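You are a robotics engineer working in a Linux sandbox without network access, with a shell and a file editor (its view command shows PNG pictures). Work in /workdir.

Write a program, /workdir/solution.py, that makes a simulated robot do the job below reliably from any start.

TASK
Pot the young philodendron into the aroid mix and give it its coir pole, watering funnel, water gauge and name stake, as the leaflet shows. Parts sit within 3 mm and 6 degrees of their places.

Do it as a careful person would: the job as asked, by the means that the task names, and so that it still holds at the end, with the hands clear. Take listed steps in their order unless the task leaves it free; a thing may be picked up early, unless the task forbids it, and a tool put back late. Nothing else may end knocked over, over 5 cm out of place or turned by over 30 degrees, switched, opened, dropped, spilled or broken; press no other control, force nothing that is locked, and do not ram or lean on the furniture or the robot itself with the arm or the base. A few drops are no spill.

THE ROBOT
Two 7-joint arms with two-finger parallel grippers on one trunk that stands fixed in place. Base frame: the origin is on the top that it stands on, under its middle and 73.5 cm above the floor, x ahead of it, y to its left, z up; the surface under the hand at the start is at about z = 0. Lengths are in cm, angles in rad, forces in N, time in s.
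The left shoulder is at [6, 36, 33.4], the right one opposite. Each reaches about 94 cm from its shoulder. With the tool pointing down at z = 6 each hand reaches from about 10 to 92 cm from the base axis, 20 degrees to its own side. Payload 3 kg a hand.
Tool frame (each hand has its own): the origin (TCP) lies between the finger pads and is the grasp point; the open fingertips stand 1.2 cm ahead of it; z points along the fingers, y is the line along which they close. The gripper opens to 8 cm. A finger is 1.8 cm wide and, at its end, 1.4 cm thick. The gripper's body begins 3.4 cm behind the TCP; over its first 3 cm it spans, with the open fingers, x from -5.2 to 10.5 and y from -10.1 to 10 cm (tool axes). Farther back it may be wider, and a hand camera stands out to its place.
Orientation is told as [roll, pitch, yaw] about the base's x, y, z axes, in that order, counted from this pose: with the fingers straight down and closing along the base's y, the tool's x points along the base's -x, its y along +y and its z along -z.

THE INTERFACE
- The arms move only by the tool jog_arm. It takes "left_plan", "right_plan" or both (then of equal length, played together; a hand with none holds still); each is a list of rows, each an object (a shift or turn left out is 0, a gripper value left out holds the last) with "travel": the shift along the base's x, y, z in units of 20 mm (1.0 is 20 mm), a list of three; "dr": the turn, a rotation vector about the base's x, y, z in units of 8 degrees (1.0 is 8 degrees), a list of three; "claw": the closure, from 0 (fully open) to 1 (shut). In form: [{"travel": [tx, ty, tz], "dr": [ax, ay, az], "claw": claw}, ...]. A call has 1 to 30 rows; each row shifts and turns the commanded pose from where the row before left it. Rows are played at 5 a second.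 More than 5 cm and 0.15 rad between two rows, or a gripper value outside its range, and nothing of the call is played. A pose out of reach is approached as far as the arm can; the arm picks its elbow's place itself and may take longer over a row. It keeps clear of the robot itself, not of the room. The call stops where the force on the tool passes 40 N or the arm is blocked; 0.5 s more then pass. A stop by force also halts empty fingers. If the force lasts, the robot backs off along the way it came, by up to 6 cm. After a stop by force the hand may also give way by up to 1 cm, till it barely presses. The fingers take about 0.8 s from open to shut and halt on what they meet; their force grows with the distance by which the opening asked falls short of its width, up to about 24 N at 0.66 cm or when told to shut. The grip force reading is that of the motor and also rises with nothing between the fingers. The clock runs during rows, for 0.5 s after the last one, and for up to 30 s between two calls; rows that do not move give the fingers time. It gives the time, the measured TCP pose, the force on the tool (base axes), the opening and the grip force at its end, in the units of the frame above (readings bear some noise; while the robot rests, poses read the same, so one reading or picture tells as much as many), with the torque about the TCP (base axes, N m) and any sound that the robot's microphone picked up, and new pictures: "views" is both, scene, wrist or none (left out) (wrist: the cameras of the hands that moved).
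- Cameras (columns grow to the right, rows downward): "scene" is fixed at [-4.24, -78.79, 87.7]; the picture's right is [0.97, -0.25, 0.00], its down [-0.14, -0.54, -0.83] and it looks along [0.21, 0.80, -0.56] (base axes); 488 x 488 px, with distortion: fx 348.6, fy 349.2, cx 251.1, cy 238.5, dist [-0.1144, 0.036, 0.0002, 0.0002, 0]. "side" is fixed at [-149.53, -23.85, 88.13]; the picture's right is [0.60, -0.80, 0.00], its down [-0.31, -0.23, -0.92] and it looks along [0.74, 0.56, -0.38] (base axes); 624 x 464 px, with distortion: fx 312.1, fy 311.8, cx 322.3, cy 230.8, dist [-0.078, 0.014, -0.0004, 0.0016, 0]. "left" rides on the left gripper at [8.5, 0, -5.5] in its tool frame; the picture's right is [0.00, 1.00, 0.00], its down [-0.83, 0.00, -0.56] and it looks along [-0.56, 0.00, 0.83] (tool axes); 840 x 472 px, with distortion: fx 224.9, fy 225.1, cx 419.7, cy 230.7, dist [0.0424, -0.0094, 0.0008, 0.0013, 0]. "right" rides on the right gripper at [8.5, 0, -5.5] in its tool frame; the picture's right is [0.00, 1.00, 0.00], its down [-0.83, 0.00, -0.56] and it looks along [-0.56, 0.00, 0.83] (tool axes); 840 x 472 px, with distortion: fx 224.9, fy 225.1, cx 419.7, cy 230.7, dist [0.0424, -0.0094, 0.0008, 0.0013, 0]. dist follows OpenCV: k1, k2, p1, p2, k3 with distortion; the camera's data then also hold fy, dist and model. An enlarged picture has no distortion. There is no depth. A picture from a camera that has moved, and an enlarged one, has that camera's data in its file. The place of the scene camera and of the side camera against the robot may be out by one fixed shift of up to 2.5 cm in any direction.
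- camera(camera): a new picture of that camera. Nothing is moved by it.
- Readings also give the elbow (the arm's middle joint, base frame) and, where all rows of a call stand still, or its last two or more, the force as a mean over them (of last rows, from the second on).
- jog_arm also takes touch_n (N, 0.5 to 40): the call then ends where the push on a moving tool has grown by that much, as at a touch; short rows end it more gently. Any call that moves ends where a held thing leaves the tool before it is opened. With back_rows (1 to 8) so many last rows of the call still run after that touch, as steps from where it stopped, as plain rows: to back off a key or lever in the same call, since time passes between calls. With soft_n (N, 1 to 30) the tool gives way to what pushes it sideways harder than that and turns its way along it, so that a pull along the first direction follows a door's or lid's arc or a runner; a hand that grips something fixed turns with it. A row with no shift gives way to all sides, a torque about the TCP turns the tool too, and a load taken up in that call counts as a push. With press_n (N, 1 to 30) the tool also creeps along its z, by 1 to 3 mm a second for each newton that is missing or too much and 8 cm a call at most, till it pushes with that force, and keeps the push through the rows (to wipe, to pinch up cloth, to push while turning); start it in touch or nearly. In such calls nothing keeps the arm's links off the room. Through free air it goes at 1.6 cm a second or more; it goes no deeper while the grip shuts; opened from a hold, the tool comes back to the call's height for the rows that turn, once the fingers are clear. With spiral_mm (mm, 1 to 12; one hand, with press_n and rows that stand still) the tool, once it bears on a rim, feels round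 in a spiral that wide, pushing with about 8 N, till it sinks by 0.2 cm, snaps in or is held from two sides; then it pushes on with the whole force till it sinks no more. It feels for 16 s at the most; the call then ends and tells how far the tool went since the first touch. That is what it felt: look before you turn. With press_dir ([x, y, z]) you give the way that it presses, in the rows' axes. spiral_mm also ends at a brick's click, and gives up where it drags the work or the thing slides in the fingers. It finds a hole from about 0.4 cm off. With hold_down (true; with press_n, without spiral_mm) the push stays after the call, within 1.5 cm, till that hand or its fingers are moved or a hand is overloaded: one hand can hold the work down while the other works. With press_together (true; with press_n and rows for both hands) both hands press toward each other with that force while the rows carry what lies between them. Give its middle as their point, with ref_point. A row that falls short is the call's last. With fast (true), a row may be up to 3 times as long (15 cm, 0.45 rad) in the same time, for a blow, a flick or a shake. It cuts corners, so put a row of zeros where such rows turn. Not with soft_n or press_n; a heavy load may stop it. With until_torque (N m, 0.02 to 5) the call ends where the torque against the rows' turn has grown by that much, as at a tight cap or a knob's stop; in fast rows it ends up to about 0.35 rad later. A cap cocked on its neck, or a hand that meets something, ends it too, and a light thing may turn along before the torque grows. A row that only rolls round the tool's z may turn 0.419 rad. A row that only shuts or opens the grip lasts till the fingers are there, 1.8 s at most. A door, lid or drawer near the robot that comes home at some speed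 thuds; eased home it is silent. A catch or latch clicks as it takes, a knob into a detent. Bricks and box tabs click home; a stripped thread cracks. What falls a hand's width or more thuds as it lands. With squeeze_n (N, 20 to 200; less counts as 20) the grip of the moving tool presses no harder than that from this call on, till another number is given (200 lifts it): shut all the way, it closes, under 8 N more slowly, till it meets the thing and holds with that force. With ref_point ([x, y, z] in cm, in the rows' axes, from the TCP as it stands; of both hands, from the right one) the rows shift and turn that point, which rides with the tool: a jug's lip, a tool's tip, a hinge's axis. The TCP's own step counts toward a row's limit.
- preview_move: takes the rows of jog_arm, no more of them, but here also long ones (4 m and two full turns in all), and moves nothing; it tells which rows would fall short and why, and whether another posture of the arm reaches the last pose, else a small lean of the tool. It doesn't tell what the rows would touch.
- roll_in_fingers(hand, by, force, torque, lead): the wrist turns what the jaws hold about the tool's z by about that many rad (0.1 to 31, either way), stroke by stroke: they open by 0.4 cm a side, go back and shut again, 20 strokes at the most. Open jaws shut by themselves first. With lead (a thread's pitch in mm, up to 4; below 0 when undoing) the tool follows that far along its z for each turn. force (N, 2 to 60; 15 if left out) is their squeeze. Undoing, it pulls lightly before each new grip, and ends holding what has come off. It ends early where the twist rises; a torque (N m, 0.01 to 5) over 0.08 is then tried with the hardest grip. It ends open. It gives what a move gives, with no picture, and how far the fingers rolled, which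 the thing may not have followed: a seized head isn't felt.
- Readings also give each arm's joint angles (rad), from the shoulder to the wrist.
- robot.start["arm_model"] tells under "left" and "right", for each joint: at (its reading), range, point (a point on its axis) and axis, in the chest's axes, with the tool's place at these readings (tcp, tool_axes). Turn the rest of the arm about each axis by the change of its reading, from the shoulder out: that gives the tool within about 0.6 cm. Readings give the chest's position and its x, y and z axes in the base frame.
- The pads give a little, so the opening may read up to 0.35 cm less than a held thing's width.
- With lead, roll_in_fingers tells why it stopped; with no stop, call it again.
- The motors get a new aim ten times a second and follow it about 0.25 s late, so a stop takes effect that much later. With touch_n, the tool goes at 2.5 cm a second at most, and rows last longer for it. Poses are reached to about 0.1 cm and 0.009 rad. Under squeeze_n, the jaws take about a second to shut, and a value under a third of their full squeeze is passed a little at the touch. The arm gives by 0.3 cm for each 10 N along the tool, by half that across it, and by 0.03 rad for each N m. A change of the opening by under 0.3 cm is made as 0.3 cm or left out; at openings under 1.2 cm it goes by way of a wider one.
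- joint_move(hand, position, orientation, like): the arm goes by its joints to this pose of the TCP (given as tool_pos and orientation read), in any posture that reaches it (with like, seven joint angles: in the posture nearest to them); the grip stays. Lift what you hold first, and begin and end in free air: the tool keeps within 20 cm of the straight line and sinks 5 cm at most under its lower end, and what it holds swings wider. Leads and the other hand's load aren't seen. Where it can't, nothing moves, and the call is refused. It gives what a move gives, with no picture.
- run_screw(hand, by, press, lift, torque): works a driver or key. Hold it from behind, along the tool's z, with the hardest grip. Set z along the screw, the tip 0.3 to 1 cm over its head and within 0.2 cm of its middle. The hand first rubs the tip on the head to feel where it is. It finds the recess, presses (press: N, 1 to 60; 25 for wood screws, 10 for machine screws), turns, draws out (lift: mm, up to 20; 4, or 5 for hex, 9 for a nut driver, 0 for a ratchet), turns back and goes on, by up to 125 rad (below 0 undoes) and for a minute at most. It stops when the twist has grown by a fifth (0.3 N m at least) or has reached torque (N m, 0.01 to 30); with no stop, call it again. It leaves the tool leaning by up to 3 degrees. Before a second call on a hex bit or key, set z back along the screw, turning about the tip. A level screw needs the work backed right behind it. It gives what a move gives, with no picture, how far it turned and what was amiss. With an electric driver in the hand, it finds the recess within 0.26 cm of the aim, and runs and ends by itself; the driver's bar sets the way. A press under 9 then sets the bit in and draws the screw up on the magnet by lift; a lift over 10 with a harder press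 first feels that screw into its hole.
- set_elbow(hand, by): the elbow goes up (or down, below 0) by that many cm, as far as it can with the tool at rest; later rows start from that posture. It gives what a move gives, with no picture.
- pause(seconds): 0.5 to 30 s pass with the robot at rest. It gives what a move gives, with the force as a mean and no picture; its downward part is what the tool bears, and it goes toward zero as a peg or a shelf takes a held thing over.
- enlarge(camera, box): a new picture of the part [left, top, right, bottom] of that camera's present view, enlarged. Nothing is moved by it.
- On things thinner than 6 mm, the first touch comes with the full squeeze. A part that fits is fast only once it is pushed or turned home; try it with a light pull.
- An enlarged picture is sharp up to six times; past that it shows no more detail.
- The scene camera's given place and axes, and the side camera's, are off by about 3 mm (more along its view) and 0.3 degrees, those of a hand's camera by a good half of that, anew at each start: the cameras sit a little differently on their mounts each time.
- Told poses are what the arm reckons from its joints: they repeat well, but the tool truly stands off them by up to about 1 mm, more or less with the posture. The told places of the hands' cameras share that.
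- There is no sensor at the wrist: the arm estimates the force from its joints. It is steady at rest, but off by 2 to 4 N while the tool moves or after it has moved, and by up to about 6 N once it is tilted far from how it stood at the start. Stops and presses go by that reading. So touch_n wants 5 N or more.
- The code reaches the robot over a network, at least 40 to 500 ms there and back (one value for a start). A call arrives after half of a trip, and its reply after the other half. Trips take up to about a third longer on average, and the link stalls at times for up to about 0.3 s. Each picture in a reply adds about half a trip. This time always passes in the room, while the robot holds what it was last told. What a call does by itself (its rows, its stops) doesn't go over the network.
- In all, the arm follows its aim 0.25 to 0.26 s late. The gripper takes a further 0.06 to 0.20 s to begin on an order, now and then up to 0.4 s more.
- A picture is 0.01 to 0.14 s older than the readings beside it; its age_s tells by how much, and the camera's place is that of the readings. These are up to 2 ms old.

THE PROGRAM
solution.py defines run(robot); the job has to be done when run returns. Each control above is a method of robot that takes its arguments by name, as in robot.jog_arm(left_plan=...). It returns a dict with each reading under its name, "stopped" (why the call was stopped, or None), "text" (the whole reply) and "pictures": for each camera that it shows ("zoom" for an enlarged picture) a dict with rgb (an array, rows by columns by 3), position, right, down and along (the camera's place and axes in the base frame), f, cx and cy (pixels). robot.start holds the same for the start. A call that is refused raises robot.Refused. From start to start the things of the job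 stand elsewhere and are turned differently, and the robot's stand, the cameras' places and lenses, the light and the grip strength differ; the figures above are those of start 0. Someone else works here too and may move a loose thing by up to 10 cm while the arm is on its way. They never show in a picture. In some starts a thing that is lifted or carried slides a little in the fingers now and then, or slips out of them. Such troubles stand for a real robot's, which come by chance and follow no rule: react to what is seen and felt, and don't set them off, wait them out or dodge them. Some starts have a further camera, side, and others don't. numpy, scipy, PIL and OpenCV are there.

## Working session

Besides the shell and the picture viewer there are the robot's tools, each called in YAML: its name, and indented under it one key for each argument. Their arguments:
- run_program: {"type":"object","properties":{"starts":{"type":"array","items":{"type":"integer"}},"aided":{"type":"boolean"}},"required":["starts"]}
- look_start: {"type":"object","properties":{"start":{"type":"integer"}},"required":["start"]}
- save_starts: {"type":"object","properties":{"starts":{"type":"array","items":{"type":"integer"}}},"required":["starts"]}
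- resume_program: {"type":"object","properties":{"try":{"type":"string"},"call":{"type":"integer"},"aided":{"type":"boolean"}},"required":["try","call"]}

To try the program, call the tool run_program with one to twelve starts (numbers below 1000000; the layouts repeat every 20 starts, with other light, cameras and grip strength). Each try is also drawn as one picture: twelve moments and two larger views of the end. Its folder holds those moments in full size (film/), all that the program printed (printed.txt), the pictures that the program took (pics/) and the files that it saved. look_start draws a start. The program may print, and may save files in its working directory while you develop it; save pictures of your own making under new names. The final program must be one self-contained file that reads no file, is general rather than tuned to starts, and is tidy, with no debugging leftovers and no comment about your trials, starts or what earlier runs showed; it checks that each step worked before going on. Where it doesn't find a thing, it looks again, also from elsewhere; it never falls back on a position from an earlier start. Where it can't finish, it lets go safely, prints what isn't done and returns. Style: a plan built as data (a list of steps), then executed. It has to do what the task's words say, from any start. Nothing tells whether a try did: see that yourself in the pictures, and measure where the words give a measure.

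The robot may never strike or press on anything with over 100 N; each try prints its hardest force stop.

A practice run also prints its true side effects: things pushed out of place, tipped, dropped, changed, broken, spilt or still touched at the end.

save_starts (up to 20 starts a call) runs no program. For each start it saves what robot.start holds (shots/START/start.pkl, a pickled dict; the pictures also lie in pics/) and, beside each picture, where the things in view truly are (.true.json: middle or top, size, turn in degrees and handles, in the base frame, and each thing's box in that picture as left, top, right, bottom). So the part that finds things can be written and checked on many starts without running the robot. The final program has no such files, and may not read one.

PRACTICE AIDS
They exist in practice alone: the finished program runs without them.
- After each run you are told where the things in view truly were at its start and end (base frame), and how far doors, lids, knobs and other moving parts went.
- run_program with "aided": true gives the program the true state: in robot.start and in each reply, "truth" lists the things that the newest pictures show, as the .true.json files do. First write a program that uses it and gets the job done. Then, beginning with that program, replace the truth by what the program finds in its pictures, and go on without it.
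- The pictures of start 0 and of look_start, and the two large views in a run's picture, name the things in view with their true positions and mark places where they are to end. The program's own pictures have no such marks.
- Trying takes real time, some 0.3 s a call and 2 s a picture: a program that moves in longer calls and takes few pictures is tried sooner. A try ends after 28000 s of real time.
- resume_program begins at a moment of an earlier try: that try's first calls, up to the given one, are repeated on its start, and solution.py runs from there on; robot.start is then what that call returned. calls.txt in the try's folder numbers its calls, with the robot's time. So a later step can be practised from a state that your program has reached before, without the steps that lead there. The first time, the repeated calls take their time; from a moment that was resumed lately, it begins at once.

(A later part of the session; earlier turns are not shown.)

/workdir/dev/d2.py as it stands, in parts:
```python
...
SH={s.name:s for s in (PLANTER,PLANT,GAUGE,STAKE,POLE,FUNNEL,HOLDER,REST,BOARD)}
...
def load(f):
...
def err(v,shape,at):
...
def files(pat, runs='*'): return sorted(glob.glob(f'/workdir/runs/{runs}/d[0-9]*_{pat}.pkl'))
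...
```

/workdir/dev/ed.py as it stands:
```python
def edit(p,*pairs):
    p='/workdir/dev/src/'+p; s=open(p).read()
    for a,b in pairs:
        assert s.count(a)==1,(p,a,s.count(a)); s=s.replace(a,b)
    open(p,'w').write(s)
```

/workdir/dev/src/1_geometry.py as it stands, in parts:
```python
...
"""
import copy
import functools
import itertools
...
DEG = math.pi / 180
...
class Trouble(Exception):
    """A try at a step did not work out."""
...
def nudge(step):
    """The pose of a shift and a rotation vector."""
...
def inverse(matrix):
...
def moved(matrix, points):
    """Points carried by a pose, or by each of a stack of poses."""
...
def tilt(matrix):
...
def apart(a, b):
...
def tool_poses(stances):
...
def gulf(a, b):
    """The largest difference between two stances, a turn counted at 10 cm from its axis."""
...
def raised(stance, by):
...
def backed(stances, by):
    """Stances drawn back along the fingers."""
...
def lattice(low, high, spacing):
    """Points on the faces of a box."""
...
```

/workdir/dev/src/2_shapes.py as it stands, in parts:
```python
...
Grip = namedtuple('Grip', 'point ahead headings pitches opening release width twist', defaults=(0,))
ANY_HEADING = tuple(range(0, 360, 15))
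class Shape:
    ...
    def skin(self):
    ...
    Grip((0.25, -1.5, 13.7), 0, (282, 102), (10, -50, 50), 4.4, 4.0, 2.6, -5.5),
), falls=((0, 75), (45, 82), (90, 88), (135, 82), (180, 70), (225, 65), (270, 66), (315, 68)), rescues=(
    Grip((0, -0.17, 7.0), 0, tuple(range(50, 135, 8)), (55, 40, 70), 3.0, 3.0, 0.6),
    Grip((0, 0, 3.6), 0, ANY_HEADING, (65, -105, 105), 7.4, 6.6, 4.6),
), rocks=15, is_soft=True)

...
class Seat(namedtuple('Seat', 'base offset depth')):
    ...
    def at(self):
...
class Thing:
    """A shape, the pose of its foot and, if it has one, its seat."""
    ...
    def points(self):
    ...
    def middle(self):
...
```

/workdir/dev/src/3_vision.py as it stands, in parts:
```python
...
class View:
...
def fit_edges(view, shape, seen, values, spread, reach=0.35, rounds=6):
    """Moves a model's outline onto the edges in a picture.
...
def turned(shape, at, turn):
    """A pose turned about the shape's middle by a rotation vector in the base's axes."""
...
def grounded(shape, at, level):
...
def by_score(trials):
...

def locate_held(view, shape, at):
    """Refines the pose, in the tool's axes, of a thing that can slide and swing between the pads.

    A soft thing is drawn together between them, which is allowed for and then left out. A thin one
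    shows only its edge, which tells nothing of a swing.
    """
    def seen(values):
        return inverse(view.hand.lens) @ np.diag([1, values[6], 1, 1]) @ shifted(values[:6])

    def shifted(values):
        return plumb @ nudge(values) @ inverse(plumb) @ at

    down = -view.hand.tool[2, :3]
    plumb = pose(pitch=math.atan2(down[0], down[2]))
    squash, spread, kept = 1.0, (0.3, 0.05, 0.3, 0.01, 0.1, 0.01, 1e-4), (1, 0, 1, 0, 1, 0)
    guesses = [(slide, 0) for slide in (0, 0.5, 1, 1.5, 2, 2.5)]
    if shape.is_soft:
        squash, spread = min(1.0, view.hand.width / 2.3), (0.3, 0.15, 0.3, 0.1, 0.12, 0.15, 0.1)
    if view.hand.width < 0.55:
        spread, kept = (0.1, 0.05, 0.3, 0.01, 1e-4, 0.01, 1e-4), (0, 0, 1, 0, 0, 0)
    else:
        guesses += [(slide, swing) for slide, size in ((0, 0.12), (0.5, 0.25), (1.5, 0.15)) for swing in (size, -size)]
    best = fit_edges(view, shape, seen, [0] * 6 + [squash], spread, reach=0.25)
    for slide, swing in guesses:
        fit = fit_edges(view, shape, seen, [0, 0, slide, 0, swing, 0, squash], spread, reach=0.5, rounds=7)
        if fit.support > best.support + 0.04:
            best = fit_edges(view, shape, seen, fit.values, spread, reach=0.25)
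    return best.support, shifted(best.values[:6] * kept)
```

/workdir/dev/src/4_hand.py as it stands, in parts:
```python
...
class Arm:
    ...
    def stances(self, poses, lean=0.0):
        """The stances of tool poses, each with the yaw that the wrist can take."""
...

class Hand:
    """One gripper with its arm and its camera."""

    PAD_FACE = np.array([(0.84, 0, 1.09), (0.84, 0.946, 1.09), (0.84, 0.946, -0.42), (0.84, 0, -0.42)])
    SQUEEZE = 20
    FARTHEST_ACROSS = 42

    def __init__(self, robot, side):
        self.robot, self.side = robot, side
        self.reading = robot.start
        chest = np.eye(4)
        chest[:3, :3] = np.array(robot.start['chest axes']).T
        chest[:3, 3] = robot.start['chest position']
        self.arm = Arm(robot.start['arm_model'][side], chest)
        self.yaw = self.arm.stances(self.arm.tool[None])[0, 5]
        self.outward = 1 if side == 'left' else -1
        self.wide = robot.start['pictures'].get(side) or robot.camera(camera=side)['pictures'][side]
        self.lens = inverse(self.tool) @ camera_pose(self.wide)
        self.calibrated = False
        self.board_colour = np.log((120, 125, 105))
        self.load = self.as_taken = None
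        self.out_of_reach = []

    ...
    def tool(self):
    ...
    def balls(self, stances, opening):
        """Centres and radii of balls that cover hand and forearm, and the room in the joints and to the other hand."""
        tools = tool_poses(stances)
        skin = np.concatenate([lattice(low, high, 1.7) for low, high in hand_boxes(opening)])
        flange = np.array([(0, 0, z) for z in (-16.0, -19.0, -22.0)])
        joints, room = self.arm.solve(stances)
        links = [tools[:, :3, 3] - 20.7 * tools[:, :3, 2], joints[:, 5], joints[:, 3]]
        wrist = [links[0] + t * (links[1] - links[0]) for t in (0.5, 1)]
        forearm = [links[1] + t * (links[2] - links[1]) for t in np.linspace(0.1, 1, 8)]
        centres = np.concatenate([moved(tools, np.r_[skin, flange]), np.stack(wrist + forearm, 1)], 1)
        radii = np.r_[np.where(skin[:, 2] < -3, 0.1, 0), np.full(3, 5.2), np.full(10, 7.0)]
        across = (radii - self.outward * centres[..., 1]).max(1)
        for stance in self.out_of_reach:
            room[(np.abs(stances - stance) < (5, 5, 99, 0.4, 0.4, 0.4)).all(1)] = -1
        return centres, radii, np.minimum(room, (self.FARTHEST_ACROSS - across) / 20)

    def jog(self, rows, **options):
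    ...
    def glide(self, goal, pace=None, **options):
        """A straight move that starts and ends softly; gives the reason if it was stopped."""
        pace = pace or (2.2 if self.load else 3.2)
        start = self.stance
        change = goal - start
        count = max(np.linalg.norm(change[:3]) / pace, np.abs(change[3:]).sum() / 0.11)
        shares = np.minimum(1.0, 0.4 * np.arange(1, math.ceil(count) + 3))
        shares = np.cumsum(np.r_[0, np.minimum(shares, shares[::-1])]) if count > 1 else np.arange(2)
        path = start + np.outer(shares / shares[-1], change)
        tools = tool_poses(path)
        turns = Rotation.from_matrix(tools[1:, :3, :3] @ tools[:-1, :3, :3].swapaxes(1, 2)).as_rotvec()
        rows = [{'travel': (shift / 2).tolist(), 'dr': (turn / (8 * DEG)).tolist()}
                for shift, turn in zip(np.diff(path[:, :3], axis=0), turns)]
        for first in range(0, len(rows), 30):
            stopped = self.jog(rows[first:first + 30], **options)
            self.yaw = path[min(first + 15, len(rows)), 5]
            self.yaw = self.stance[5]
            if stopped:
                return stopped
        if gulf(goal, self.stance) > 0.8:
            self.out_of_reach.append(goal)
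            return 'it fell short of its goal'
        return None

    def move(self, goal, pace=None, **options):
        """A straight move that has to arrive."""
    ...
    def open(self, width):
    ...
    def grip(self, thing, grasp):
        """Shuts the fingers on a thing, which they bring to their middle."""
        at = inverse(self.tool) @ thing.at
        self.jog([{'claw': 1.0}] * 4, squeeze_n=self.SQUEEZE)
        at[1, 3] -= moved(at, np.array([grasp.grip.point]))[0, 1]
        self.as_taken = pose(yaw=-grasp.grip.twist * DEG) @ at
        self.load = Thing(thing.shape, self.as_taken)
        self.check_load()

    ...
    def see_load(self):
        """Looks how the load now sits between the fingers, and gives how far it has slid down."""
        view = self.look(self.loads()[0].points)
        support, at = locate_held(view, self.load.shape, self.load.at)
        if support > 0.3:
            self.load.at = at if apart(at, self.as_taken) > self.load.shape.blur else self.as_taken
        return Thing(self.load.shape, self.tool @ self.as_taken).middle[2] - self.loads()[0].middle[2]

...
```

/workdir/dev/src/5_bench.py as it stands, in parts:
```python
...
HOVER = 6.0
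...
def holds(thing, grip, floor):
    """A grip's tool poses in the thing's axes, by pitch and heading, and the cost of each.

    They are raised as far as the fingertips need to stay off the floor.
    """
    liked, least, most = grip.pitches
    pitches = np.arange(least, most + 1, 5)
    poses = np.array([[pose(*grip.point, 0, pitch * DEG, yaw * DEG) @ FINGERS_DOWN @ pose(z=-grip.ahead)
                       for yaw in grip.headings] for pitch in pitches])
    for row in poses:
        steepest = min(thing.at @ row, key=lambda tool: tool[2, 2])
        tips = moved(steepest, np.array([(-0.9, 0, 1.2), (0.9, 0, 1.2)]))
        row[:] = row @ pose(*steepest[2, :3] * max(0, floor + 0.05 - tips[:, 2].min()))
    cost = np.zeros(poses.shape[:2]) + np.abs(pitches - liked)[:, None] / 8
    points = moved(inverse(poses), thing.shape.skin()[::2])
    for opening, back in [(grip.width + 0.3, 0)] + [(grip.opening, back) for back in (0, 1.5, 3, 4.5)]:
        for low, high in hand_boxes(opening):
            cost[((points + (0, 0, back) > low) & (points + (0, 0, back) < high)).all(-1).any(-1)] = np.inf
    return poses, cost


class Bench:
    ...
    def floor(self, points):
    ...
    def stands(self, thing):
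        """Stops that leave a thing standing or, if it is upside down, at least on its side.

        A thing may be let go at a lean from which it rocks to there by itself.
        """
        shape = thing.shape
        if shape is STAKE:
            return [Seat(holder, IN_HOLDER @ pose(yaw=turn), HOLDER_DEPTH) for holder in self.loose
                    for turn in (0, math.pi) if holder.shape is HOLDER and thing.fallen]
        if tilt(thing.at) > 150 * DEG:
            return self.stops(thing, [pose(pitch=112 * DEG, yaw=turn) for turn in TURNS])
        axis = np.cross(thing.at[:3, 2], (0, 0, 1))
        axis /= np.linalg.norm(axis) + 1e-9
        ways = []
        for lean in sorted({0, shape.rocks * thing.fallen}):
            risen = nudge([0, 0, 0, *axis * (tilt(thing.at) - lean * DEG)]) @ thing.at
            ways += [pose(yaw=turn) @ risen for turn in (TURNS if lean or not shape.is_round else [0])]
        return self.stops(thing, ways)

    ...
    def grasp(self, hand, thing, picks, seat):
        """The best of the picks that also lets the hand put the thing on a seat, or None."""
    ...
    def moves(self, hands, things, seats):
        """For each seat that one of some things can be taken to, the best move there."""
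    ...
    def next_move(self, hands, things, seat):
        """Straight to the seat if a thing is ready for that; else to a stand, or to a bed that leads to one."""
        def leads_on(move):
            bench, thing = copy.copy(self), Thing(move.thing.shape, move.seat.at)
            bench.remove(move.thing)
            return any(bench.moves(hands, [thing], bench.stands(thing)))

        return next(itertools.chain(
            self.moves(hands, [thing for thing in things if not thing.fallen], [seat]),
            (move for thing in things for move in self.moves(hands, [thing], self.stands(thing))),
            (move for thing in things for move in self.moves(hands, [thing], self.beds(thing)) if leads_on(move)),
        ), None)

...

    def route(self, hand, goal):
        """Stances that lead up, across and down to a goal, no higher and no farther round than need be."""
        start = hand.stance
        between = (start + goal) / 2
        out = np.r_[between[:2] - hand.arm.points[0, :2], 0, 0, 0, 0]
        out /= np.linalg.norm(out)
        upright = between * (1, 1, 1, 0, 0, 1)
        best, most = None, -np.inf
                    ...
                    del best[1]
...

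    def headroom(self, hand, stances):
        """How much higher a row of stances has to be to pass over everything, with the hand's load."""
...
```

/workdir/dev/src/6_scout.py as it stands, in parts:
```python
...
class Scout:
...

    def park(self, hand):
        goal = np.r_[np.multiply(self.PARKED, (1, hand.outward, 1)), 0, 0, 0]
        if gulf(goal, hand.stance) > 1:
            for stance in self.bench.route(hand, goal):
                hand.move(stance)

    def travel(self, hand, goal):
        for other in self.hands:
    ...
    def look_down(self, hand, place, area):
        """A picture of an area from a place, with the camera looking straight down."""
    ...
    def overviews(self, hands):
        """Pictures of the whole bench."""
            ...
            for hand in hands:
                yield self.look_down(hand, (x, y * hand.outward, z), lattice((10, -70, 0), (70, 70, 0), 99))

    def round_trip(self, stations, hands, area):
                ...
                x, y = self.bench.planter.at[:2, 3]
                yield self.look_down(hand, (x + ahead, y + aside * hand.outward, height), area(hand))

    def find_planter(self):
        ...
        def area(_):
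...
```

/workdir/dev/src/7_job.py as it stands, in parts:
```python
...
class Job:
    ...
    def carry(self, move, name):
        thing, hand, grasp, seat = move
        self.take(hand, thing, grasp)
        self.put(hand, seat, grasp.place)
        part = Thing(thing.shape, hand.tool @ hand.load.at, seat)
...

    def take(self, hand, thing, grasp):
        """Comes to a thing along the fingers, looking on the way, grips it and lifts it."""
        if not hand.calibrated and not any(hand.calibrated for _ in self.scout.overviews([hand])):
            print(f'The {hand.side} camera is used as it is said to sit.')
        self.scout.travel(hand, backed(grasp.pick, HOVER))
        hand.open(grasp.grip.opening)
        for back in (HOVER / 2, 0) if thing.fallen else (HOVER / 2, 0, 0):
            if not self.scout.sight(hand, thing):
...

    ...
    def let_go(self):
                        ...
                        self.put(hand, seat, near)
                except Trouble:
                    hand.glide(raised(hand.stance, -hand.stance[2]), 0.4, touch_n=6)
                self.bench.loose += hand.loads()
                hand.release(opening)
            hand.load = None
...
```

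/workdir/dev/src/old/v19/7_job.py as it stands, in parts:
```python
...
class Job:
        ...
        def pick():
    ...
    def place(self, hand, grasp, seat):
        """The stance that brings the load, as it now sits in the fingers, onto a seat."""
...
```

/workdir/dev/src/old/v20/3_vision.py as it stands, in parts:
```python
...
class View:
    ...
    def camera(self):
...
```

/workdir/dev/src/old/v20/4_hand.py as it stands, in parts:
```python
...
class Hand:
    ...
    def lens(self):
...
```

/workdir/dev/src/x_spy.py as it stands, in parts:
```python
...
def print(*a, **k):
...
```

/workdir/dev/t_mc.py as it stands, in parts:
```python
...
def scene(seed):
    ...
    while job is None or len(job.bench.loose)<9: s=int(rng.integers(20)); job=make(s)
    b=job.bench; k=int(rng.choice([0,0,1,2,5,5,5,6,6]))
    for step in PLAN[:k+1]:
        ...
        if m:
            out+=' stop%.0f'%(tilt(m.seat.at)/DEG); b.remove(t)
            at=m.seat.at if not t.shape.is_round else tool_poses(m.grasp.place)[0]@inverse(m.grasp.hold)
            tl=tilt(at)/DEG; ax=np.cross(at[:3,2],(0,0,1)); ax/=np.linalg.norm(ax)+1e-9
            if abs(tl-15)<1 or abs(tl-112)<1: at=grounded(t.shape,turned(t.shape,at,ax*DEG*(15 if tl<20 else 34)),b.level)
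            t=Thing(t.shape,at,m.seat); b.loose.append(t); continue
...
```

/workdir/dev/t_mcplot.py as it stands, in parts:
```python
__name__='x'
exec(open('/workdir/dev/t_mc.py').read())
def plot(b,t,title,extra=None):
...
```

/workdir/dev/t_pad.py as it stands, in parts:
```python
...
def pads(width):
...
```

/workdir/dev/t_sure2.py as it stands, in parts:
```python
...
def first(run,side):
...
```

View /workdir/view/a.png

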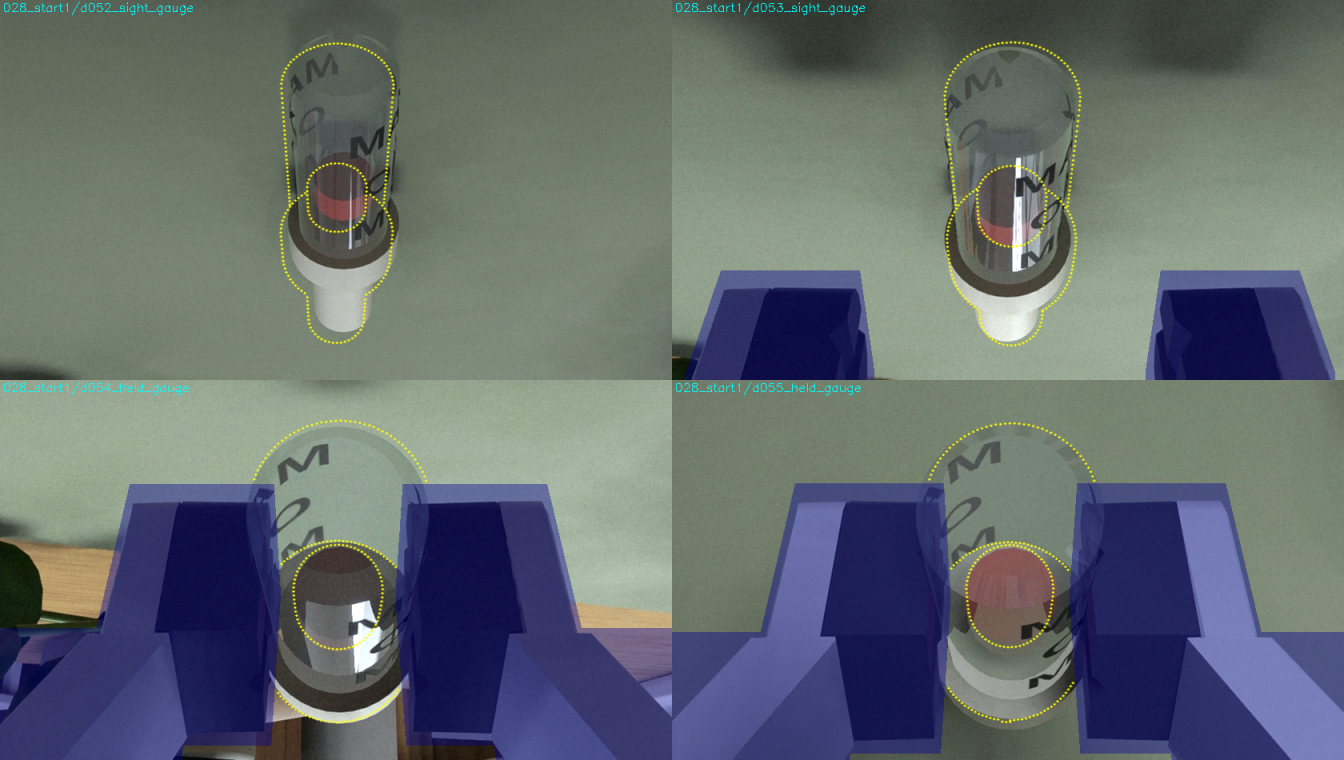

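```bash
cd /workdir; for r in 023_start11 024_start0 024_start11 024_start8 024_start5 023_start16; do echo == $r; grep -E "GRASP|HELD|left the tool|slid to" runs/$r/log.txt | grep -B3 -E "PRINT.*(left the tool|slid to)" | grep -v "^\[[0-9]* p[0-9]*\] jog" | cut -c1-150; done; grep -h "GRASP.*funnel" runs/02[34]_*/log.txt | cut -c1-140 | awk '{$1="";$2="";print}' | head -30
```

```text
== 023_start11
[263 p53] GRASP 2.4s right funnel (1, array([ 47.04, -21.86,   5.86]), array([  0.,  40., 180.]), array([33.18,  3.57, 35.87]), array([  0.,  40., 180
[280 p57] HELD slid 0.00 err [0.08 0.06 0.03] tilt 0.0/0
[282 p57] PRINT funnel: the right hand was stopped: stopped in row 6 (right hand): the held thing left the tool; the commanded pose is now the measure
== 024_start0
[250 p52] GRASP 2.8s right funnel (1, array([ 38.72, -29.8 ,   5.93]), array([ 0., 15.,  0.]), array([38.35,  3.61, 35.97]), array([-0., 15., -0.]))
[266 p56] HELD slid 0.00 err [-0.1   0.04 -0.06] tilt 0.0/0
[267 p56] PRINT funnel: the right hand was stopped: stopped in row 10 (right hand): the held thing left the tool; the commanded pose is now the measur
[275 p57] GRASP 2.3s right funnel (2, array([ 40.17, -29.8 ,   3.39]), array([ -0., -18., 181.]), array([ 38.3 , -29.15,   5.49]), array([  0.,  60., 
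[289 p60] HELD slid 0.10 err [ 0.04  0.06 -0.13] tilt 78.2/79
[290 p60] PRINT funnel: the right hand was stopped: stopped in row 7 (right hand): the held thing left the tool; the commanded pose is now the measure
--
[331 p66] GRASP 3.3s right funnel (1, array([ 38.28, -28.87,   5.93]), array([ 0., 15.,  0.]), array([38.35,  3.61, 35.97]), array([-0., 15., -0.]))
[347 p70] HELD slid 0.00 err [-0.08  0.04  0.  ] tilt 0.0/0
[348 p70] PRINT funnel: the right hand was stopped: stopped in row 16 (right hand): the held thing left the tool; the commanded pose is now the measur
== 024_start11
[263 p53] GRASP 2.5s right funnel (1, array([ 47.05, -21.85,   5.86]), array([ -0.,  40., 180.]), array([33.13,  3.59, 35.88]), array([  0.,  40., 180
[280 p57] HELD slid 0.00 err [ 0.06  0.02 -0.03] tilt 0.1/0
[281 p57] PRINT funnel: the right hand was stopped: stopped in row 15 (right hand): the held thing left the tool; the commanded pose is now the measur
== 024_start8
[56 p11] GRASP 2.5s left gauge (0, array([40.61, 29.63,  7.29]), array([ 0., 20., 90.]), array([ 36.47, -11.26,  13.07]), array([ 0., 20., -0.]))
[72 p15] HELD slid 0.00 err [-0.01  0.   -0.1 ] tilt 0.1/0
[74 p15] PRINT water gauge: the left hand was stopped: stopped in row 6 (left hand): the held thing left the tool; the commanded pose is now the measu
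[82 p16] GRASP 2.4s left gauge (0, array([39.95, 22.06,  7.29]), array([-0., 20.,  0.]), array([ 36.47, -11.26,  13.07]), array([ 0., 20., -0.]))
[98 p20] HELD slid 1.71 err [ 0.03  0.01 -0.05] tilt 0.2/0
[98 p20] PRINT water gauge: it has slid to the fingertips
[109 p21] GRASP 2.3s left gauge (0, array([39.82, 22.02,  7.29]), array([ 0., 15., 15.]), array([ 36.47, -11.26,  13.07]), array([ 0., 15., -0.]))
[125 p25] HELD slid 0.00 err [ 0.05  0.07 -0.06] tilt 0.1/0
[126 p25] PRINT water gauge: the left hand was stopped: stopped in row 6 (left hand): the held thing left the tool; the commanded pose is now the meas
--
[338 p67] GRASP 3.4s right funnel (0, array([ 47.95, -38.48,   2.74]), array([0., 5., 0.]), array([38.26, -6.51, 32.78]), array([-0.,  5.,  0.]))
[354 p71] HELD slid 0.00 err [ 0.05  0.   -0.04] tilt 0.4/0
[356 p71] PRINT funnel: the right hand was stopped: stopped in row 4 (right hand): the held thing left the tool; the commanded pose is now the measure
== 024_start5
[217 p44] GRASP 2.3s right pole (0, array([ 26.13, -33.2 ,   6.79]), array([-0., 40., -0.]), array([33.37,  3.46, 29.8 ]), array([-0., 40.,  0.]))
[233 p48] HELD slid 0.00 err [-0.21  0.01  0.02] tilt 0.0/0
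[235 p48] PRINT third pole section: the right hand was stopped: stopped in row 12 (right hand): the held thing left the tool; the commanded pose is no
== 023_start16
[38 p9] HELD slid 0.01 err [-0.    0.   -0.03] tilt 0.6/1 yaw -90.3/-90.0
[54 p11] GRASP 2.6s left gauge (0, array([51.55, 42.27,  7.29]), array([ 0., 15.,  0.]), array([36.57,  3.63, 13.1 ]), array([-0., 15., -0.]))
[70 p15] HELD slid 1.97 err [ 0.05 -0.05 -0.1 ] tilt 0.9/1
[70 p15] PRINT water gauge: it has slid to the fingertips
--
[178 p33] GRASP 2.5s right pole (0, array([ 32.95, -10.87,   6.79]), array([-0., 15., 45.]), array([38.35,  8.41, 15.81]), array([-0., 15., 30.]))
[178 p33] GRASP 2.4s right pole (0, array([ 31.81, -23.34,   6.79]), array([-0., 20., 45.]), array([38.35,  8.41, 15.81]), array([-0., 20., 15.]))
[194 p37] HELD slid 3.27 err [-0.14 -0.04  0.24] tilt 0.5/0
[194 p37] PRINT first pole section: it has slid to the fingertips
--
[285 p54] GRASP 2.4s right pole (0, array([ 31.8 , -23.1 ,   6.79]), array([-0., 20., 15.]), array([38.23,  8.59, 29.85]), array([ 0., 20., 15.]))
[301 p58] HELD slid 0.00 err [-0.02  0.07 -0.04] tilt 0.0/0
[302 p58] PRINT third pole section: the right hand was stopped: stopped in row 13 (right hand): the held thing left the tool; the commanded pose is no
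  GRASP 2.7s right funnel (1, array([ 34.93, -28.11, 5.93]), array([ 0., 15., 15.]), array([33.39, 3.58, 36. ]), array([-0., 15.
  GRASP 2.4s right funnel (1, array([ 47.04, -21.86, 5.86]), array([ 0., 40., 180.]), array([33.18, 3.57, 35.87]), array([ 0.,
  GRASP 2.6s right funnel (1, array([ 33.98, -17.54, 5.93]), array([ 0., 15., 0.]), array([33.5 , 3.57, 35.94]), array([-0., 15.
  GRASP 2.7s right funnel (1, array([ 33.96, -17.51, 5.93]), array([ 0., 15., 0.]), array([33.5 , 3.57, 35.94]), array([-0., 15.
  GRASP 2.4s right funnel (1, array([ 34.03, -17.51, 5.93]), array([ 0., 15., 0.]), array([33.5 , 3.57, 35.94]), array([-0., 15.
  GRASP 2.6s right funnel (1, array([ 33.97, -17.55, 5.93]), array([ 0., 15., 0.]), array([33.5 , 3.57, 35.94]), array([-0., 15.
  GRASP 2.6s right funnel (1, array([ 50.82, -31.96, 5.94]), array([ 0., 10., 0.]), array([38.51, -1.46, 36. ]), array([-0., 10.
  GRASP 2.6s right funnel (1, array([ 37.57, -31.22, 5.93]), array([-0., 15., -0.]), array([38.34, -6.56, 35.97]), array([-0., 15.
  GRASP 2.6s right funnel (1, array([ 43.88, -32.7 , 5.93]), array([ 0., 15., 0.]), array([38.34, -6.56, 35.97]), array([-0., 15.
  GRASP 2.5s right funnel (1, array([ 38.55, -34.04, 5.93]), array([-0., 15., -0.]), array([33.47, 3.47, 35.95]), array([ 0., 15.
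  GRASP 2.4s right funnel (1, array([ 39.64, -20.99, 5.93]), array([ 0., 15., 0.]), array([38.31, 8.58, 36.01]), array([ 0., 15.
  GRASP 2.9s right funnel (0, array([ 47.2 , -28.12, 2.74]), array([ 0., 5., 15.]), array([38.34, -1.49, 32.77]), array([ 0., 5.
  GRASP 2.6s right funnel (1, array([ 39.75, -21.62, 5.93]), array([ 0., 15., -0.]), array([38.43, -1.49, 35.96]), array([ 0., 15.
  GRASP 2.7s right funnel (1, array([ 34.21, -19.6 , 5.93]), array([-0., 15., -0.]), array([33.39, 3.43, 35.99]), array([ 0., 15.
  GRASP 2.5s right funnel (1, array([ 34.77, -31.09, 5.92]), array([ 0., 20., 0.]), array([38.53, -1.6 , 35.97]), array([ 0., 20.
  GRASP 2.8s right funnel (1, array([ 38.72, -29.8 , 5.93]), array([ 0., 15., 0.]), array([38.35, 3.61, 35.97]), array([-0., 15.
  GRASP 2.3s right funnel (2, array([ 40.17, -29.8 , 3.39]), array([ -0., -18., 181.]), array([ 38.3 , -29.15, 5.49]), array([
  GRASP 2.3s right funnel (2, array([ 42.72, -29.89, 3.39]), array([ -0., -13., 180.]), array([ 38.3 , -29.15, 5.49]), array([
  GRASP 3.3s right funnel (1, array([ 38.28, -28.87, 5.93]), array([ 0., 15., 0.]), array([38.35, 3.61, 35.97]), array([-0., 15.
  GRASP 2.4s right funnel (2, array([ 43.29, -30.01, 3.39]), array([ -0., -13., 204.]), array([ 38.31, -32.15, 5.49]), array([
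  GRASP 3.2s right funnel (1, array([ 38.17, -31.98, 5.93]), array([ 0., 15., 0.]), array([38.35, 3.61, 35.97]), array([-0., 15.
  GRASP 2.8s right funnel (1, array([ 29.77, -46.44, 5.91]), array([ 0., 25., -15.]), array([ 38.46, -11.51, 35.95]), array([
  GRASP 2.5s right funnel (1, array([ 47.05, -21.85, 5.86]), array([ -0., 40., 180.]), array([33.13, 3.59, 35.88]), array([ 0.,
  GRASP 1.6s right funnel None
  GRASP 1.5s left funnel None
  GRASP 1.6s right funnel None
  GRASP 1.5s left funnel None
  GRASP 1.6s right funnel None
  GRASP 1.5s left funnel None
  GRASP 1.4s right funnel None
```

```bash
cd /workdir; cat > dev/t_hyp.py <<'E'
import os
os.environ['OMP_NUM_THREADS']=os.environ['OPENBLAS_NUM_THREADS']='1'
exec(open('/workdir/dev/d2.py').read())
R=[]
for f in files('held_*',sys.argv[1]):
    v=load(f); L=v.hand.load
    if not L or not v.truth: continue
    sh=SH[L[0]]; at=L[1]
    if sh.is_soft: continue
    s0=fit_edges(v,sh,lambda x: inverse(v.hand.lens)@nudge(x)@at,[0]*6,(0.05,0.05,0.05,.003,.003,.003),reach=0.25).support
    s1,a1=locate_held(v,sh,at)
    e0,t=err(v,sh,v.hand.tool@at); e1,_=err(v,sh,v.hand.tool@a1)
    if t is None: continue
    ray=moved(at,sh.middle[None])[0]-v.hand.lens[:3,3]; ang=math.degrees(math.acos(abs(ray@at[:3,2])/np.linalg.norm(ray)))
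    R.append((f[14:-4],s0,s1,np.linalg.norm(e0),np.linalg.norm(e1),apart(at,a1),tilt(inverse(at)@a1)/DEG,ang,tilt(v.hand.tool@at)/DEG,t['tilt']))
pickle.dump(R,open('/tmp/hyp%s.pkl'%sys.argv[2],'wb'))
for r in R:
    if r[5]>0.2 or r[3]>0.25: print('%-42s s0 %.2f s1 %.2f e0 %.2f e1 %.2f moved %.2f swing %.1f view %.0f tilt %.0f/%s'%r)
print(len(R))
E
(python dev/t_hyp.py '02[34]*' a > /tmp/a.txt &  python dev/t_hyp.py '02[258]*' b > /tmp/b.txt; wait); cat /tmp/a.txt /tmp/b.txt
```

```text
023_start16/d015_held_gauge                s0 0.10 s1 0.76 e0 1.87 e1 0.12 moved 1.97 swing 0.8 view 35 tilt 0/1
023_start16/d037_held_pole                 s0 0.20 s1 0.49 e0 3.52 e1 0.28 moved 3.27 swing 0.3 view 36 tilt 0/0
023_start19/d023_held_stake                s0 0.59 s1 0.67 e0 0.16 e1 0.30 moved 0.27 swing 0.0 view 4 tilt 0/0
024_start4/d023_held_stake                 s0 0.57 s1 0.69 e0 0.09 e1 0.19 moved 0.26 swing 0.0 view 5 tilt 0/0
024_start8/d020_held_gauge                 s0 0.17 s1 0.83 e0 1.66 e1 0.06 moved 1.71 swing 0.2 view 30 tilt 0/0
024_start8/d076_held_funnel                s0 0.87 s1 0.88 e0 0.14 e1 0.08 moved 0.23 swing 0.9 view 3 tilt 1/0
221
022_start11/d024_held_gauge                s0 0.07 s1 0.81 e0 1.62 e1 0.14 moved 1.75 swing 0.3 view 29 tilt 0/0
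022_start11/d058_held_pole                 s0 0.43 s1 0.58 e0 0.29 e1 0.64 moved 0.39 swing 0.2 view 42 tilt 0/0
022_start11/d060_held_pole                 s0 0.57 s1 0.58 e0 0.59 e1 0.60 moved 0.03 swing 0.0 view 41 tilt 0/0
022_start11/d071_held_pole                 s0 0.43 s1 0.57 e0 0.32 e1 0.65 moved 0.37 swing 0.0 view 42 tilt 0/0
022_start11/d073_held_pole                 s0 0.58 s1 0.59 e0 0.69 e1 0.70 moved 0.01 swing 0.1 view 41 tilt 0/0
022_start11/d084_held_pole                 s0 0.44 s1 0.58 e0 0.29 e1 0.69 moved 0.41 swing 0.6 view 42 tilt 0/0
022_start11/d086_held_pole                 s0 0.60 s1 0.60 e0 0.74 e1 0.72 moved 0.03 swing 0.1 view 42 tilt 0/1
022_start11/d100_held_pole                 s0 0.43 s1 0.58 e0 0.34 e1 0.67 moved 0.35 swing 0.1 view 42 tilt 0/0
022_start11/d102_held_pole                 s0 0.57 s1 0.58 e0 0.69 e1 0.70 moved 0.01 swing 0.0 view 42 tilt 0/1
022_start12/d027_held_stake                s0 0.57 s1 0.68 e0 0.17 e1 0.15 moved 0.27 swing 0.0 view 5 tilt 0/0
022_start12/d039_held_pole                 s0 0.58 s1 0.63 e0 0.07 e1 0.08 moved 0.21 swing 2.1 view 19 tilt 0/3
022_start7/d032_held_pole                  s0 0.23 s1 0.38 e0 3.50 e1 1.15 moved 2.36 swing 1.8 view 37 tilt 0/1
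022_start9/d023_held_stake                 s0 0.39 s1 0.65 e0 1.13 e1 0.20 moved 0.93 swing 0.0 view 4 tilt 0/1
022_start9/d058_held_funnel                s0 0.36 s1 0.84 e0 0.19 e1 0.17 moved 0.22 swing 2.7 view 33 tilt 0/4
028_start1/d054_held_gauge                 s0 0.55 s1 0.44 e0 0.22 e1 0.73 moved 0.62 swing 0.5 view 14 tilt 93/92
028_start1/d055_held_gauge                 s0 0.37 s1 0.39 e0 0.67 e1 0.62 moved 0.66 swing 8.5 view 15 tilt 0/1
028_start10/d040_held_stake                s0 0.60 s1 0.74 e0 0.14 e1 0.15 moved 0.20 swing 1.8 view 43 tilt 90/90
028_start10/d041_held_stake                s0 0.61 s1 0.73 e0 0.25 e1 0.23 moved 0.20 swing 1.8 view 43 tilt 90/90
028_start10/d045_held_stake                s0 0.58 s1 0.72 e0 0.12 e1 0.62 moved 0.54 swing 2.9 view 32 tilt 90/90
028_start10/d046_held_stake                s0 0.62 s1 0.71 e0 0.54 e1 0.25 moved 0.76 swing 3.7 view 37 tilt 90/93
028_start13/d055_held_gauge                s0 0.42 s1 0.56 e0 0.21 e1 0.22 moved 0.21 swing 0.1 view 44 tilt 93/93
028_start13/d056_held_gauge                s0 0.55 s1 0.54 e0 0.25 e1 0.24 moved 0.08 swing 0.6 view 44 tilt 93/93
028_start18/d057_held_stake                s0 0.53 s1 0.74 e0 0.14 e1 0.20 moved 0.25 swing 0.6 view 32 tilt 90/90
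028_start18/d058_held_stake                s0 0.51 s1 0.71 e0 0.15 e1 0.18 moved 0.25 swing 0.6 view 32 tilt 90/90
028_start4/d060_held_stake                 s0 0.53 s1 0.63 e0 0.16 e1 0.85 moved 0.97 swing 0.3 view 20 tilt 0/1
028_start4/d062_held_stake                 s0 0.47 s1 0.62 e0 0.86 e1 0.44 moved 0.47 swing 3.3 view 19 tilt 0/0
171
```

```bash
cd /workdir; mkdir -p dev/src/old/v30; cp dev/src/[1-9]_*.py dev/src/old/v30/; python - <<'E'
exec(open('dev/ed.py').read())
edit('1_geometry.py',("import copy\n","import contextlib\nimport copy\n"))
edit('3_vision.py',
('''def locate_held(view, shape, at):
    """Refines the pose, in the tool's axes, of a thing that can slide and swing between the pads.

    A soft thing is drawn together between them, which is allowed for and then left out. A thin one
    shows only its edge, which tells nothing of a swing.
    """''','''def locate_held(view, shape, at, width):
    """Refines the pose, in the tool's axes, of a thing that can slide and swing between the pads.

    A soft thing is drawn together from its own width, which is allowed for and then left out. A thin
    one shows only its edge, which tells nothing of a swing. A large slide has to show clearly.
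    """'''),
("min(1.0, view.hand.width / 2.3)","min(1.0, 1.13 * view.hand.width / width)"),
('''    best = fit_edges(view, shape, seen, [0] * 6 + [squash], spread, reach=0.25)
''','''    still, best = (fit_edges(view, shape, seen, [0] * 6 + [squash], np.multiply(spread, [free] * 6 + [1]), reach=0.25)
                   for free in (0.1, 1))
'''),
('''    return best.support, shifted(best.values[:6] * kept)
''','''    slid = shifted(best.values[:6] * kept)
    return best.support, slid if apart(slid, at) < 0.3 or best.support > 1.4 * still.support else at
'''))
edit('4_hand.py',
('''class Hand:
    """One gripper with its arm and its camera."""
''','''def rows_along(path):
    """The rows of jog_arm that lead through some stances."""
    tools = tool_poses(path)
    turns = Rotation.from_matrix(tools[1:, :3, :3] @ tools[:-1, :3, :3].swapaxes(1, 2)).as_rotvec()
    return [{'travel': (shift / 2).tolist(), 'dr': (turn / (8 * DEG)).tolist()}
            for shift, turn in zip(np.diff(path[:, :3], axis=0), turns)]


class Hand:
    """One gripper with its arm and its camera."""
'''),
('''    FARTHEST_ACROSS = 42
''','''    FARTHEST_ACROSS = 42
    OTHER_ARM_RADIUS, MAST_RADIUS = 13, 1
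'''),
("self.load = self.as_taken = None","self.load = self.as_taken = self.grasp = None"),
('''and the room in the joints and to the other hand."""''','''and the room in the joints and to the robot."""'''),
('''        across = (radii - self.outward * centres[..., 1]).max(1)
''','''        gaps = [self.FARTHEST_ACROSS + self.outward * centres[..., 1],
                np.linalg.norm(centres[..., :2] - self.arm.points[0, :2] * (1, -1), axis=2) - self.OTHER_ARM_RADIUS,
                np.linalg.norm(centres[..., :2], axis=2) - self.MAST_RADIUS]
'''),
('''        return centres, radii, np.minimum(room, (self.FARTHEST_ACROSS - across) / 20)
''','''        return centres, radii, np.minimum(room, (np.min(gaps, 0) - radii).min(1) / 20)

    def can_follow(self, stances):
        """Whether the arm could go through some stances, from where it is."""
        corners = np.array([self.stance, *stances])
        turns = np.abs(np.diff(corners[:, 3:], axis=0)).sum(1)
        counts = 1 + (turns / max(0.15, turns.sum() / (29 - len(stances)))).astype(int)
        path = [np.linspace(a, b, count, endpoint=False) for a, b, count in zip(corners, corners[1:], counts)]
        reply = self.robot.preview_move(**{self.side + '_plan': rows_along(np.vstack([*path, corners[-1]]))})
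        return 'fall short' not in reply['text']

    def unwind(self, goal):
        """Rises as far as the arm can, and goes by its joints to a stance in the posture that it began with."""
        self.glide(raised(self.stance, 20))
        self.reading = self.robot.joint_move(hand=self.side, position=goal[:3].tolist(), orientation=goal[3:].tolist(),
                                             like=self.arm.rest.tolist())
        self.yaw = goal[5]
'''),
('''        tools = tool_poses(path)
        turns = Rotation.from_matrix(tools[1:, :3, :3] @ tools[:-1, :3, :3].swapaxes(1, 2)).as_rotvec()
        rows = [{'travel': (shift / 2).tolist(), 'dr': (turn / (8 * DEG)).tolist()}
                for shift, turn in zip(np.diff(path[:, :3], axis=0), turns)]
        for first''','''        rows = rows_along(path)
        for first'''),
('''        self.load = Thing(thing.shape, self.as_taken)
''','''        self.load, self.grasp = Thing(thing.shape, self.as_taken), grasp
'''),
("locate_held(view, self.load.shape, self.load.at)","locate_held(view, self.load.shape, self.load.at, self.grasp.grip.width)"))
s=open('dev/src/5_bench.py').read()
old=s[s.index("    def route(self"):s.index("    def headroom")]
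edit('5_bench.py',(old,'''    def routes(self, hand, goal):
        """Lists of stances that lead to a free height, across and on to a goal; those with room in the joints first."""
        start = hand.stance
        between = (start + goal) / 2
        out = np.r_[between[:2] - hand.arm.points[0, :2], 0, 0, 0, 0]
        out /= np.linalg.norm(out)
        upright = between * (1, 1, 1, 0, 0, 1)
        vias = between, upright, between + 8 * out, upright + 8 * out, upright + 16 * out, upright - 8 * out
        tight = []
        for via, height in itertools.product(vias, sorted((start[2], goal[2]), reverse=True)):
            across = np.r_[np.linspace(start, via, 13), np.linspace(via, goal, 13)[1:]]
            across[:, 2] = height
            across[:, 2] += self.headroom(hand, across)
            route = [across[0], *[across[12]] * (via is not between), across[-1], goal]
            room = hand.balls(across, hand.width)[2].min()
            if room > 0.04:
                yield route
            else:
                tight.append((room, route))
        yield from (route for _, route in by_score(tight))

'''),
('''        if tilt(thing.at) > 150 * DEG:
''','''        if thing.fallen and not shape.rocks:
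            return []
        if tilt(thing.at) > 150 * DEG:
'''),
('''        """Straight to the seat if a thing is ready for that; else to a stand, or to a bed that leads to one."""''',
'''        """Straight to the seat if a thing stands ready; else to a stand, to the seat, or to a bed that leads on."""'''),
("bench.stands(thing)))","bench.stands(thing) + [seat]))"),
('''            (move for thing in things for move in self.moves(hands, [thing], self.beds''','''            self.moves(hands, [thing for thing in things if thing.fallen and not thing.shape.is_soft], [seat]),
            (move for thing in things for move in self.moves(hands, [thing], self.beds'''))
edit('6_scout.py',
('''    def park(self, hand):
        goal = np.r_[np.multiply(self.PARKED, (1, hand.outward, 1)), 0, 0, 0]
        if gulf(goal, hand.stance) > 1:
            for stance in self.bench.route(hand, goal):
                hand.move(stance)
''','''    def follow(self, hand, goal):
        """Takes a hand to a goal by the first route that its arm can follow, and tells whether there was one."""
        route = next(filter(hand.can_follow, self.bench.routes(hand, goal)), [])
        for stance in route:
            hand.move(stance)
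        return bool(route)

    def park(self, hand):
        goal = np.r_[np.multiply(self.PARKED, (1, hand.outward, 1)), 0, 0, 0]
        if gulf(goal, hand.stance) > 1 and not self.follow(hand, goal):
            hand.unwind(goal)
'''),
('''        for stance in self.bench.route(hand, goal):
            hand.move(stance)

    def look(''','''        if not self.follow(hand, goal):
            self.park(hand)
            if not self.follow(hand, goal):
                hand.out_of_reach.append(goal)
                raise Trouble(f'the {hand.side} hand finds no way there')

    def look('''),
('''                yield self.look_down(hand, (x, y * hand.outward, z), lattice((10, -70, 0), (70, 70, 0), 99))
''','''                with contextlib.suppress(Trouble):
                    yield self.look_down(hand, (x, y * hand.outward, z), lattice((10, -70, 0), (70, 70, 0), 99))
'''),
('''                yield self.look_down(hand, (x + ahead, y + aside * hand.outward, height), area(hand))
''','''                with contextlib.suppress(Trouble):
                    yield self.look_down(hand, (x + ahead, y + aside * hand.outward, height), area(hand))
'''))
edit('7_job.py',
('''        self.take(hand, thing, grasp)
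''','''        self.approach(hand, grasp, seat)
        self.take(hand, thing, grasp)
'''),
('''    def take(self, hand, thing, grasp):
        """Comes to a thing along the fingers, looking on the way, grips it and lifts it."""
        if not hand.calibrated and not any(hand.calibrated for _ in self.scout.overviews([hand])):
            print(f'The {hand.side} camera is used as it is said to sit.')
        self.scout.travel(hand, backed(grasp.pick, HOVER))
        hand.open(grasp.grip.opening)
''','''    def approach(self, hand, grasp, seat):
        """Brings a hand near a thing and makes sure that its arm can do the whole move from there."""
        if not hand.calibrated and not any(hand.calibrated for _ in self.scout.overviews([hand])):
            print(f'The {hand.side} camera is used as it is said to sit.')
        self.scout.travel(hand, backed(grasp.pick, HOVER))
        hand.open(grasp.grip.opening)
        taking = [[grasp.pick, raised(grasp.pick, HOVER)]]
        putting = (route + [grasp.place, backed(grasp.place, HOVER)]
                   for route in self.bench.routes(hand, raised(grasp.place, seat.depth + self.OVER)))
        for stance, ways in ((grasp.pick, taking), (grasp.place, putting)):
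            if not any(map(hand.can_follow, ways)):
                hand.out_of_reach.append(stance)
                raise Trouble(f'the {hand.side} arm would fall short')

    def take(self, hand, thing, grasp):
        """Comes to a thing along the fingers, looking on the way, grips it and lifts it."""
'''),
('''                except Trouble:
                    hand.glide(raised(hand.stance, -hand.stance[2]), 0.4, touch_n=6)
''','''                except Trouble:
                    if not hand.is_empty:
                        hand.glide(raised(hand.stance, -hand.stance[2]), 0.4, touch_n=6)
'''))
edit('2_shapes.py',
('''), falls=((0, 75), (45, 82), (90, 88), (135, 82), (180, 70), (225, 65), (270, 66), (315, 68)), rescues=(
    Grip((0, -0.17, 7.0), 0, tuple(range(50, 135, 8)), (55, 40, 70), 3.0, 3.0, 0.6),
    Grip((0, 0, 3.6), 0, ANY_HEADING, (65, -105, 105), 7.4, 6.6, 4.6),
), rocks=15, is_soft=True)''','''), falls=((35, 86), (80, 86), (125, 86), (180, 72), (230, 70), (292, 70), (345, 72)), rescues=(
    Grip((0, -0.17, 7.2), 0.5, ANY_HEADING, (70, -95, 95), 3.6, 5.0, 0.6),
), rocks=25, is_soft=True)'''))
E
cat dev/t_plan.py
```

```text
exec(open('/workdir/dev/fake.py').read())
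for s in map(int, sys.argv[1:]):
    job=make(s)
    if not job: continue
    b=job.bench; out=f'{s:2d} '; t0=time.time()
    for step in PLAN:
        seat=Seat(b.fitted[step.base],step.offset,step.depth)
        c=[t for t in b.loose if t.shape is step.shape]
        if c:
            m=b.next_move(job.scout.hands,c,seat)
            if m:
                th,h,g,to=m
                ga=[b.clearance(*h.balls(x[None],w)[:2],th)[0] for x,w in ((g.pick,g.grip.opening),(g.place,g.grip.release))]
                out+=' %s%s%d p%d %d>%d c%.1f,%.1f|'%('' if to is seat else 'STOP',h.side[0],th.shape.grips.index(g.grip),round(g.pick[4]/DEG),round(g.pick[5]/DEG),round(g.place[5]/DEG),*np.minimum(ga,9))
            else: out+=' NONE |'; th=c[0]
            b.remove(th)
        else: out+=' - |'
        b.fitted[step.part]=Thing(step.shape,seat.at,seat)
    print(out,'%.0fs'%(time.time()-t0),flush=True)
```

```bash
cd /workdir; python - <<'E'
exec(open('dev/ed.py').read())
edit('5_bench.py',('''    They are raised as far as the fingertips need to stay off the floor.
''','''    They are raised as far as the fingertips need to stay off the floor. The tips of a fallen plant's
    leaves may be brushed.
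'''),
('''    points = moved(inverse(poses), thing.shape.skin()[::2])
''','''    slim = 0.75 if thing.fallen and thing.shape.is_soft else 1
    points = moved(inverse(poses), thing.shape.skin()[::2] * (slim, slim, 1))
'''))
s=open('dev/t_mc.py').read()
s=s.replace("k=int(rng.choice([0,0,1,2,5,5,5,6,6]))","k=int(rng.choice(eval(os.environ.get('KS','[0,0,1,2,5,5,5,6,6]'))))")
s=s.replace("if abs(tl-15)<1 or abs(tl-112)<1: at=grounded(t.shape,turned(t.shape,at,ax*DEG*(15 if tl<20 else 34)),b.level)","if abs(tl-t.shape.rocks)<1 or abs(tl-112)<1: at=grounded(t.shape,turned(t.shape,at,ax*DEG*(t.shape.rocks if tl<40 else 34)),b.level)")
s=s.replace("out+=' stop%.0f'%(tilt(m.seat.at)/DEG)","out+=' stop%.0f(%.0f>%.0f)'%(tilt(m.seat.at)/DEG,m.grasp.pick[4]/DEG,m.grasp.place[4]/DEG)")
open('dev/t_mc.py','w').write(s)
E
(KS=[0] timeout 500 python dev/t_mc.py $(seq 1 14) > /tmp/a.txt & KS=[1] timeout 500 python dev/t_mc.py $(seq 15 40) > /tmp/b.txt; wait); cat /tmp/a.txt /tmp/b.txt
```

```text
1 s9 philodendr tilt72 at[ 7.2 19.9] ax-140 gap0.4: stop0(-1>70) FIT 2s
2 s16 philodendr tilt72 at[ 2.7 14.7] ax-96 gap0.5: stop0(8>-60) FIT 4s
3 s16 philodendr tilt86 at[ 1.5 14.6] ax-39 gap1.5: stop0(-10>75) FIT 2s
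4 s18 philodendr tilt72 at[-4.7 10.1] ax32 gap0.1: stop0(-17>50) FIT 2s
5 s13 philodendr tilt0 at[ 6.4 20.6] ax0 gap3.0: FIT 0s
6 s8 philodendr tilt72 at[ 4.  18.7] ax148 gap3.0: stop0(-2>70) FIT 2s
7 s18 philodendr tilt0 at[-7.9 11.7] ax0 gap1.8: FIT 1s
8 s6 philodendr tilt86 at[-3.6 27.1] ax-168 gap0.1: stop0(-11>75) FIT 3s
9 s8 philodendr tilt0 at[-0.7 16.8] ax0 gap3.0: FIT 0s
10 s15 philodendr tilt72 at[ 1.3 20. ] ax14 gap3.0: stop0(3>75) FIT 2s
11 s2 philodendr tilt86 at[-4.7 14.2] ax-119 gap1.5: stop25(4>65) FIT 2s
12 s12 philodendr tilt0 at[5.7 9.9] ax0 gap1.6: FIT 0s
13 s16 philodendr tilt0 at[ 3.5 17.5] ax0 gap3.0: FIT 0s
14 s3 philodendr tilt86 at[ 8.1 18.6] ax-139 gap3.0: stop25(9>69) FIT 2s
15 s18 water gaug tilt0 at[10.6 31.6] ax0 gap0.1: FIT 2s
16 s10 water gaug tilt93 at[23.5 22.9] ax38 gap0.2: shove[2.8 1.2] NONE 15s
17 s16 water gaug tilt93 at[ 5.  33.8] ax-136 gap0.8: shove[5.7 9.4] FIT 7s
18 s4 water gaug tilt93 at[ 4.8 41.1] ax49 gap3.0: FIT 2s
19 s11 water gaug tilt0 at[15.1 27.4] ax0 gap3.0: FIT 2s
20 s5 water gaug tilt0 at[ 0.7 34. ] ax0 gap2.9: FIT 1s
21 s6 water gaug tilt93 at[ 1.5 28.4] ax-75 gap2.8: shove[-4.1 15.5] FIT 7s
22 s15 water gaug tilt93 at[ 9.8 13.1] ax36 gap3.0: FIT 1s
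23 s0 water gaug tilt93 at[16.1 23.3] ax52 gap2.6: shove[-5.6 -7.1] FIT 6s
24 s6 water gaug tilt93 at[ 0.6 22.4] ax-31 gap2.9: shove[ 5.6 -5.8] NONE 9s
25 s10 water gaug tilt93 at[12.7 30.8] ax87 gap2.0: shove[ 4.  12.4] FIT 7s
26 s9 water gaug tilt93 at[11.1 11.7] ax27 gap3.0: FIT 2s
27 s0 water gaug tilt0 at[13.6 37.6] ax0 gap3.0: FIT 2s
28 s13 water gaug tilt0 at[ 1.1 41.3] ax0 gap3.0: FIT 2s
29 s18 water gaug tilt0 at[ 3.7 31.2] ax0 gap1.6: FIT 2s
30 s2 water gaug tilt93 at[ 9.8 21.8] ax160 gap3.0: stop93(12>12) FIT 10s
31 s10 water gaug tilt93 at[23.3 32.4] ax33 gap3.0: FIT 2s
32 s3 water gaug tilt93 at[12.8  2.5] ax151 gap2.1: shove[0.7 0.7] NONE 17s
33 s8 water gaug tilt93 at[-3.7 42.2] ax4 gap3.0: FIT 3s
34 s1 water gaug tilt0 at[ 9.2 22.8] ax0 gap3.0: FIT 2s
35 s2 water gaug tilt93 at[11.4 -1.6] ax15 gap0.1: NONE 10s
36 s3 water gaug tilt0 at[11.9  5.6] ax0 gap3.0: FIT 2s
37 s3 water gaug tilt93 at[16.3  9.2] ax28 gap0.2: shove[-6.  11.5] FIT 9s
38 s4 water gaug tilt93 at[ 0.9 31.7] ax-71 gap2.4: shove[-0.8 12. ] FIT 8s
39 s19 water gaug tilt93 at[-5.2 40. ] ax54 gap3.0: FIT 2s
40 s11 water gaug tilt93 at[ 7.9 18.1] ax-119 gap3.0: FIT 2s
```

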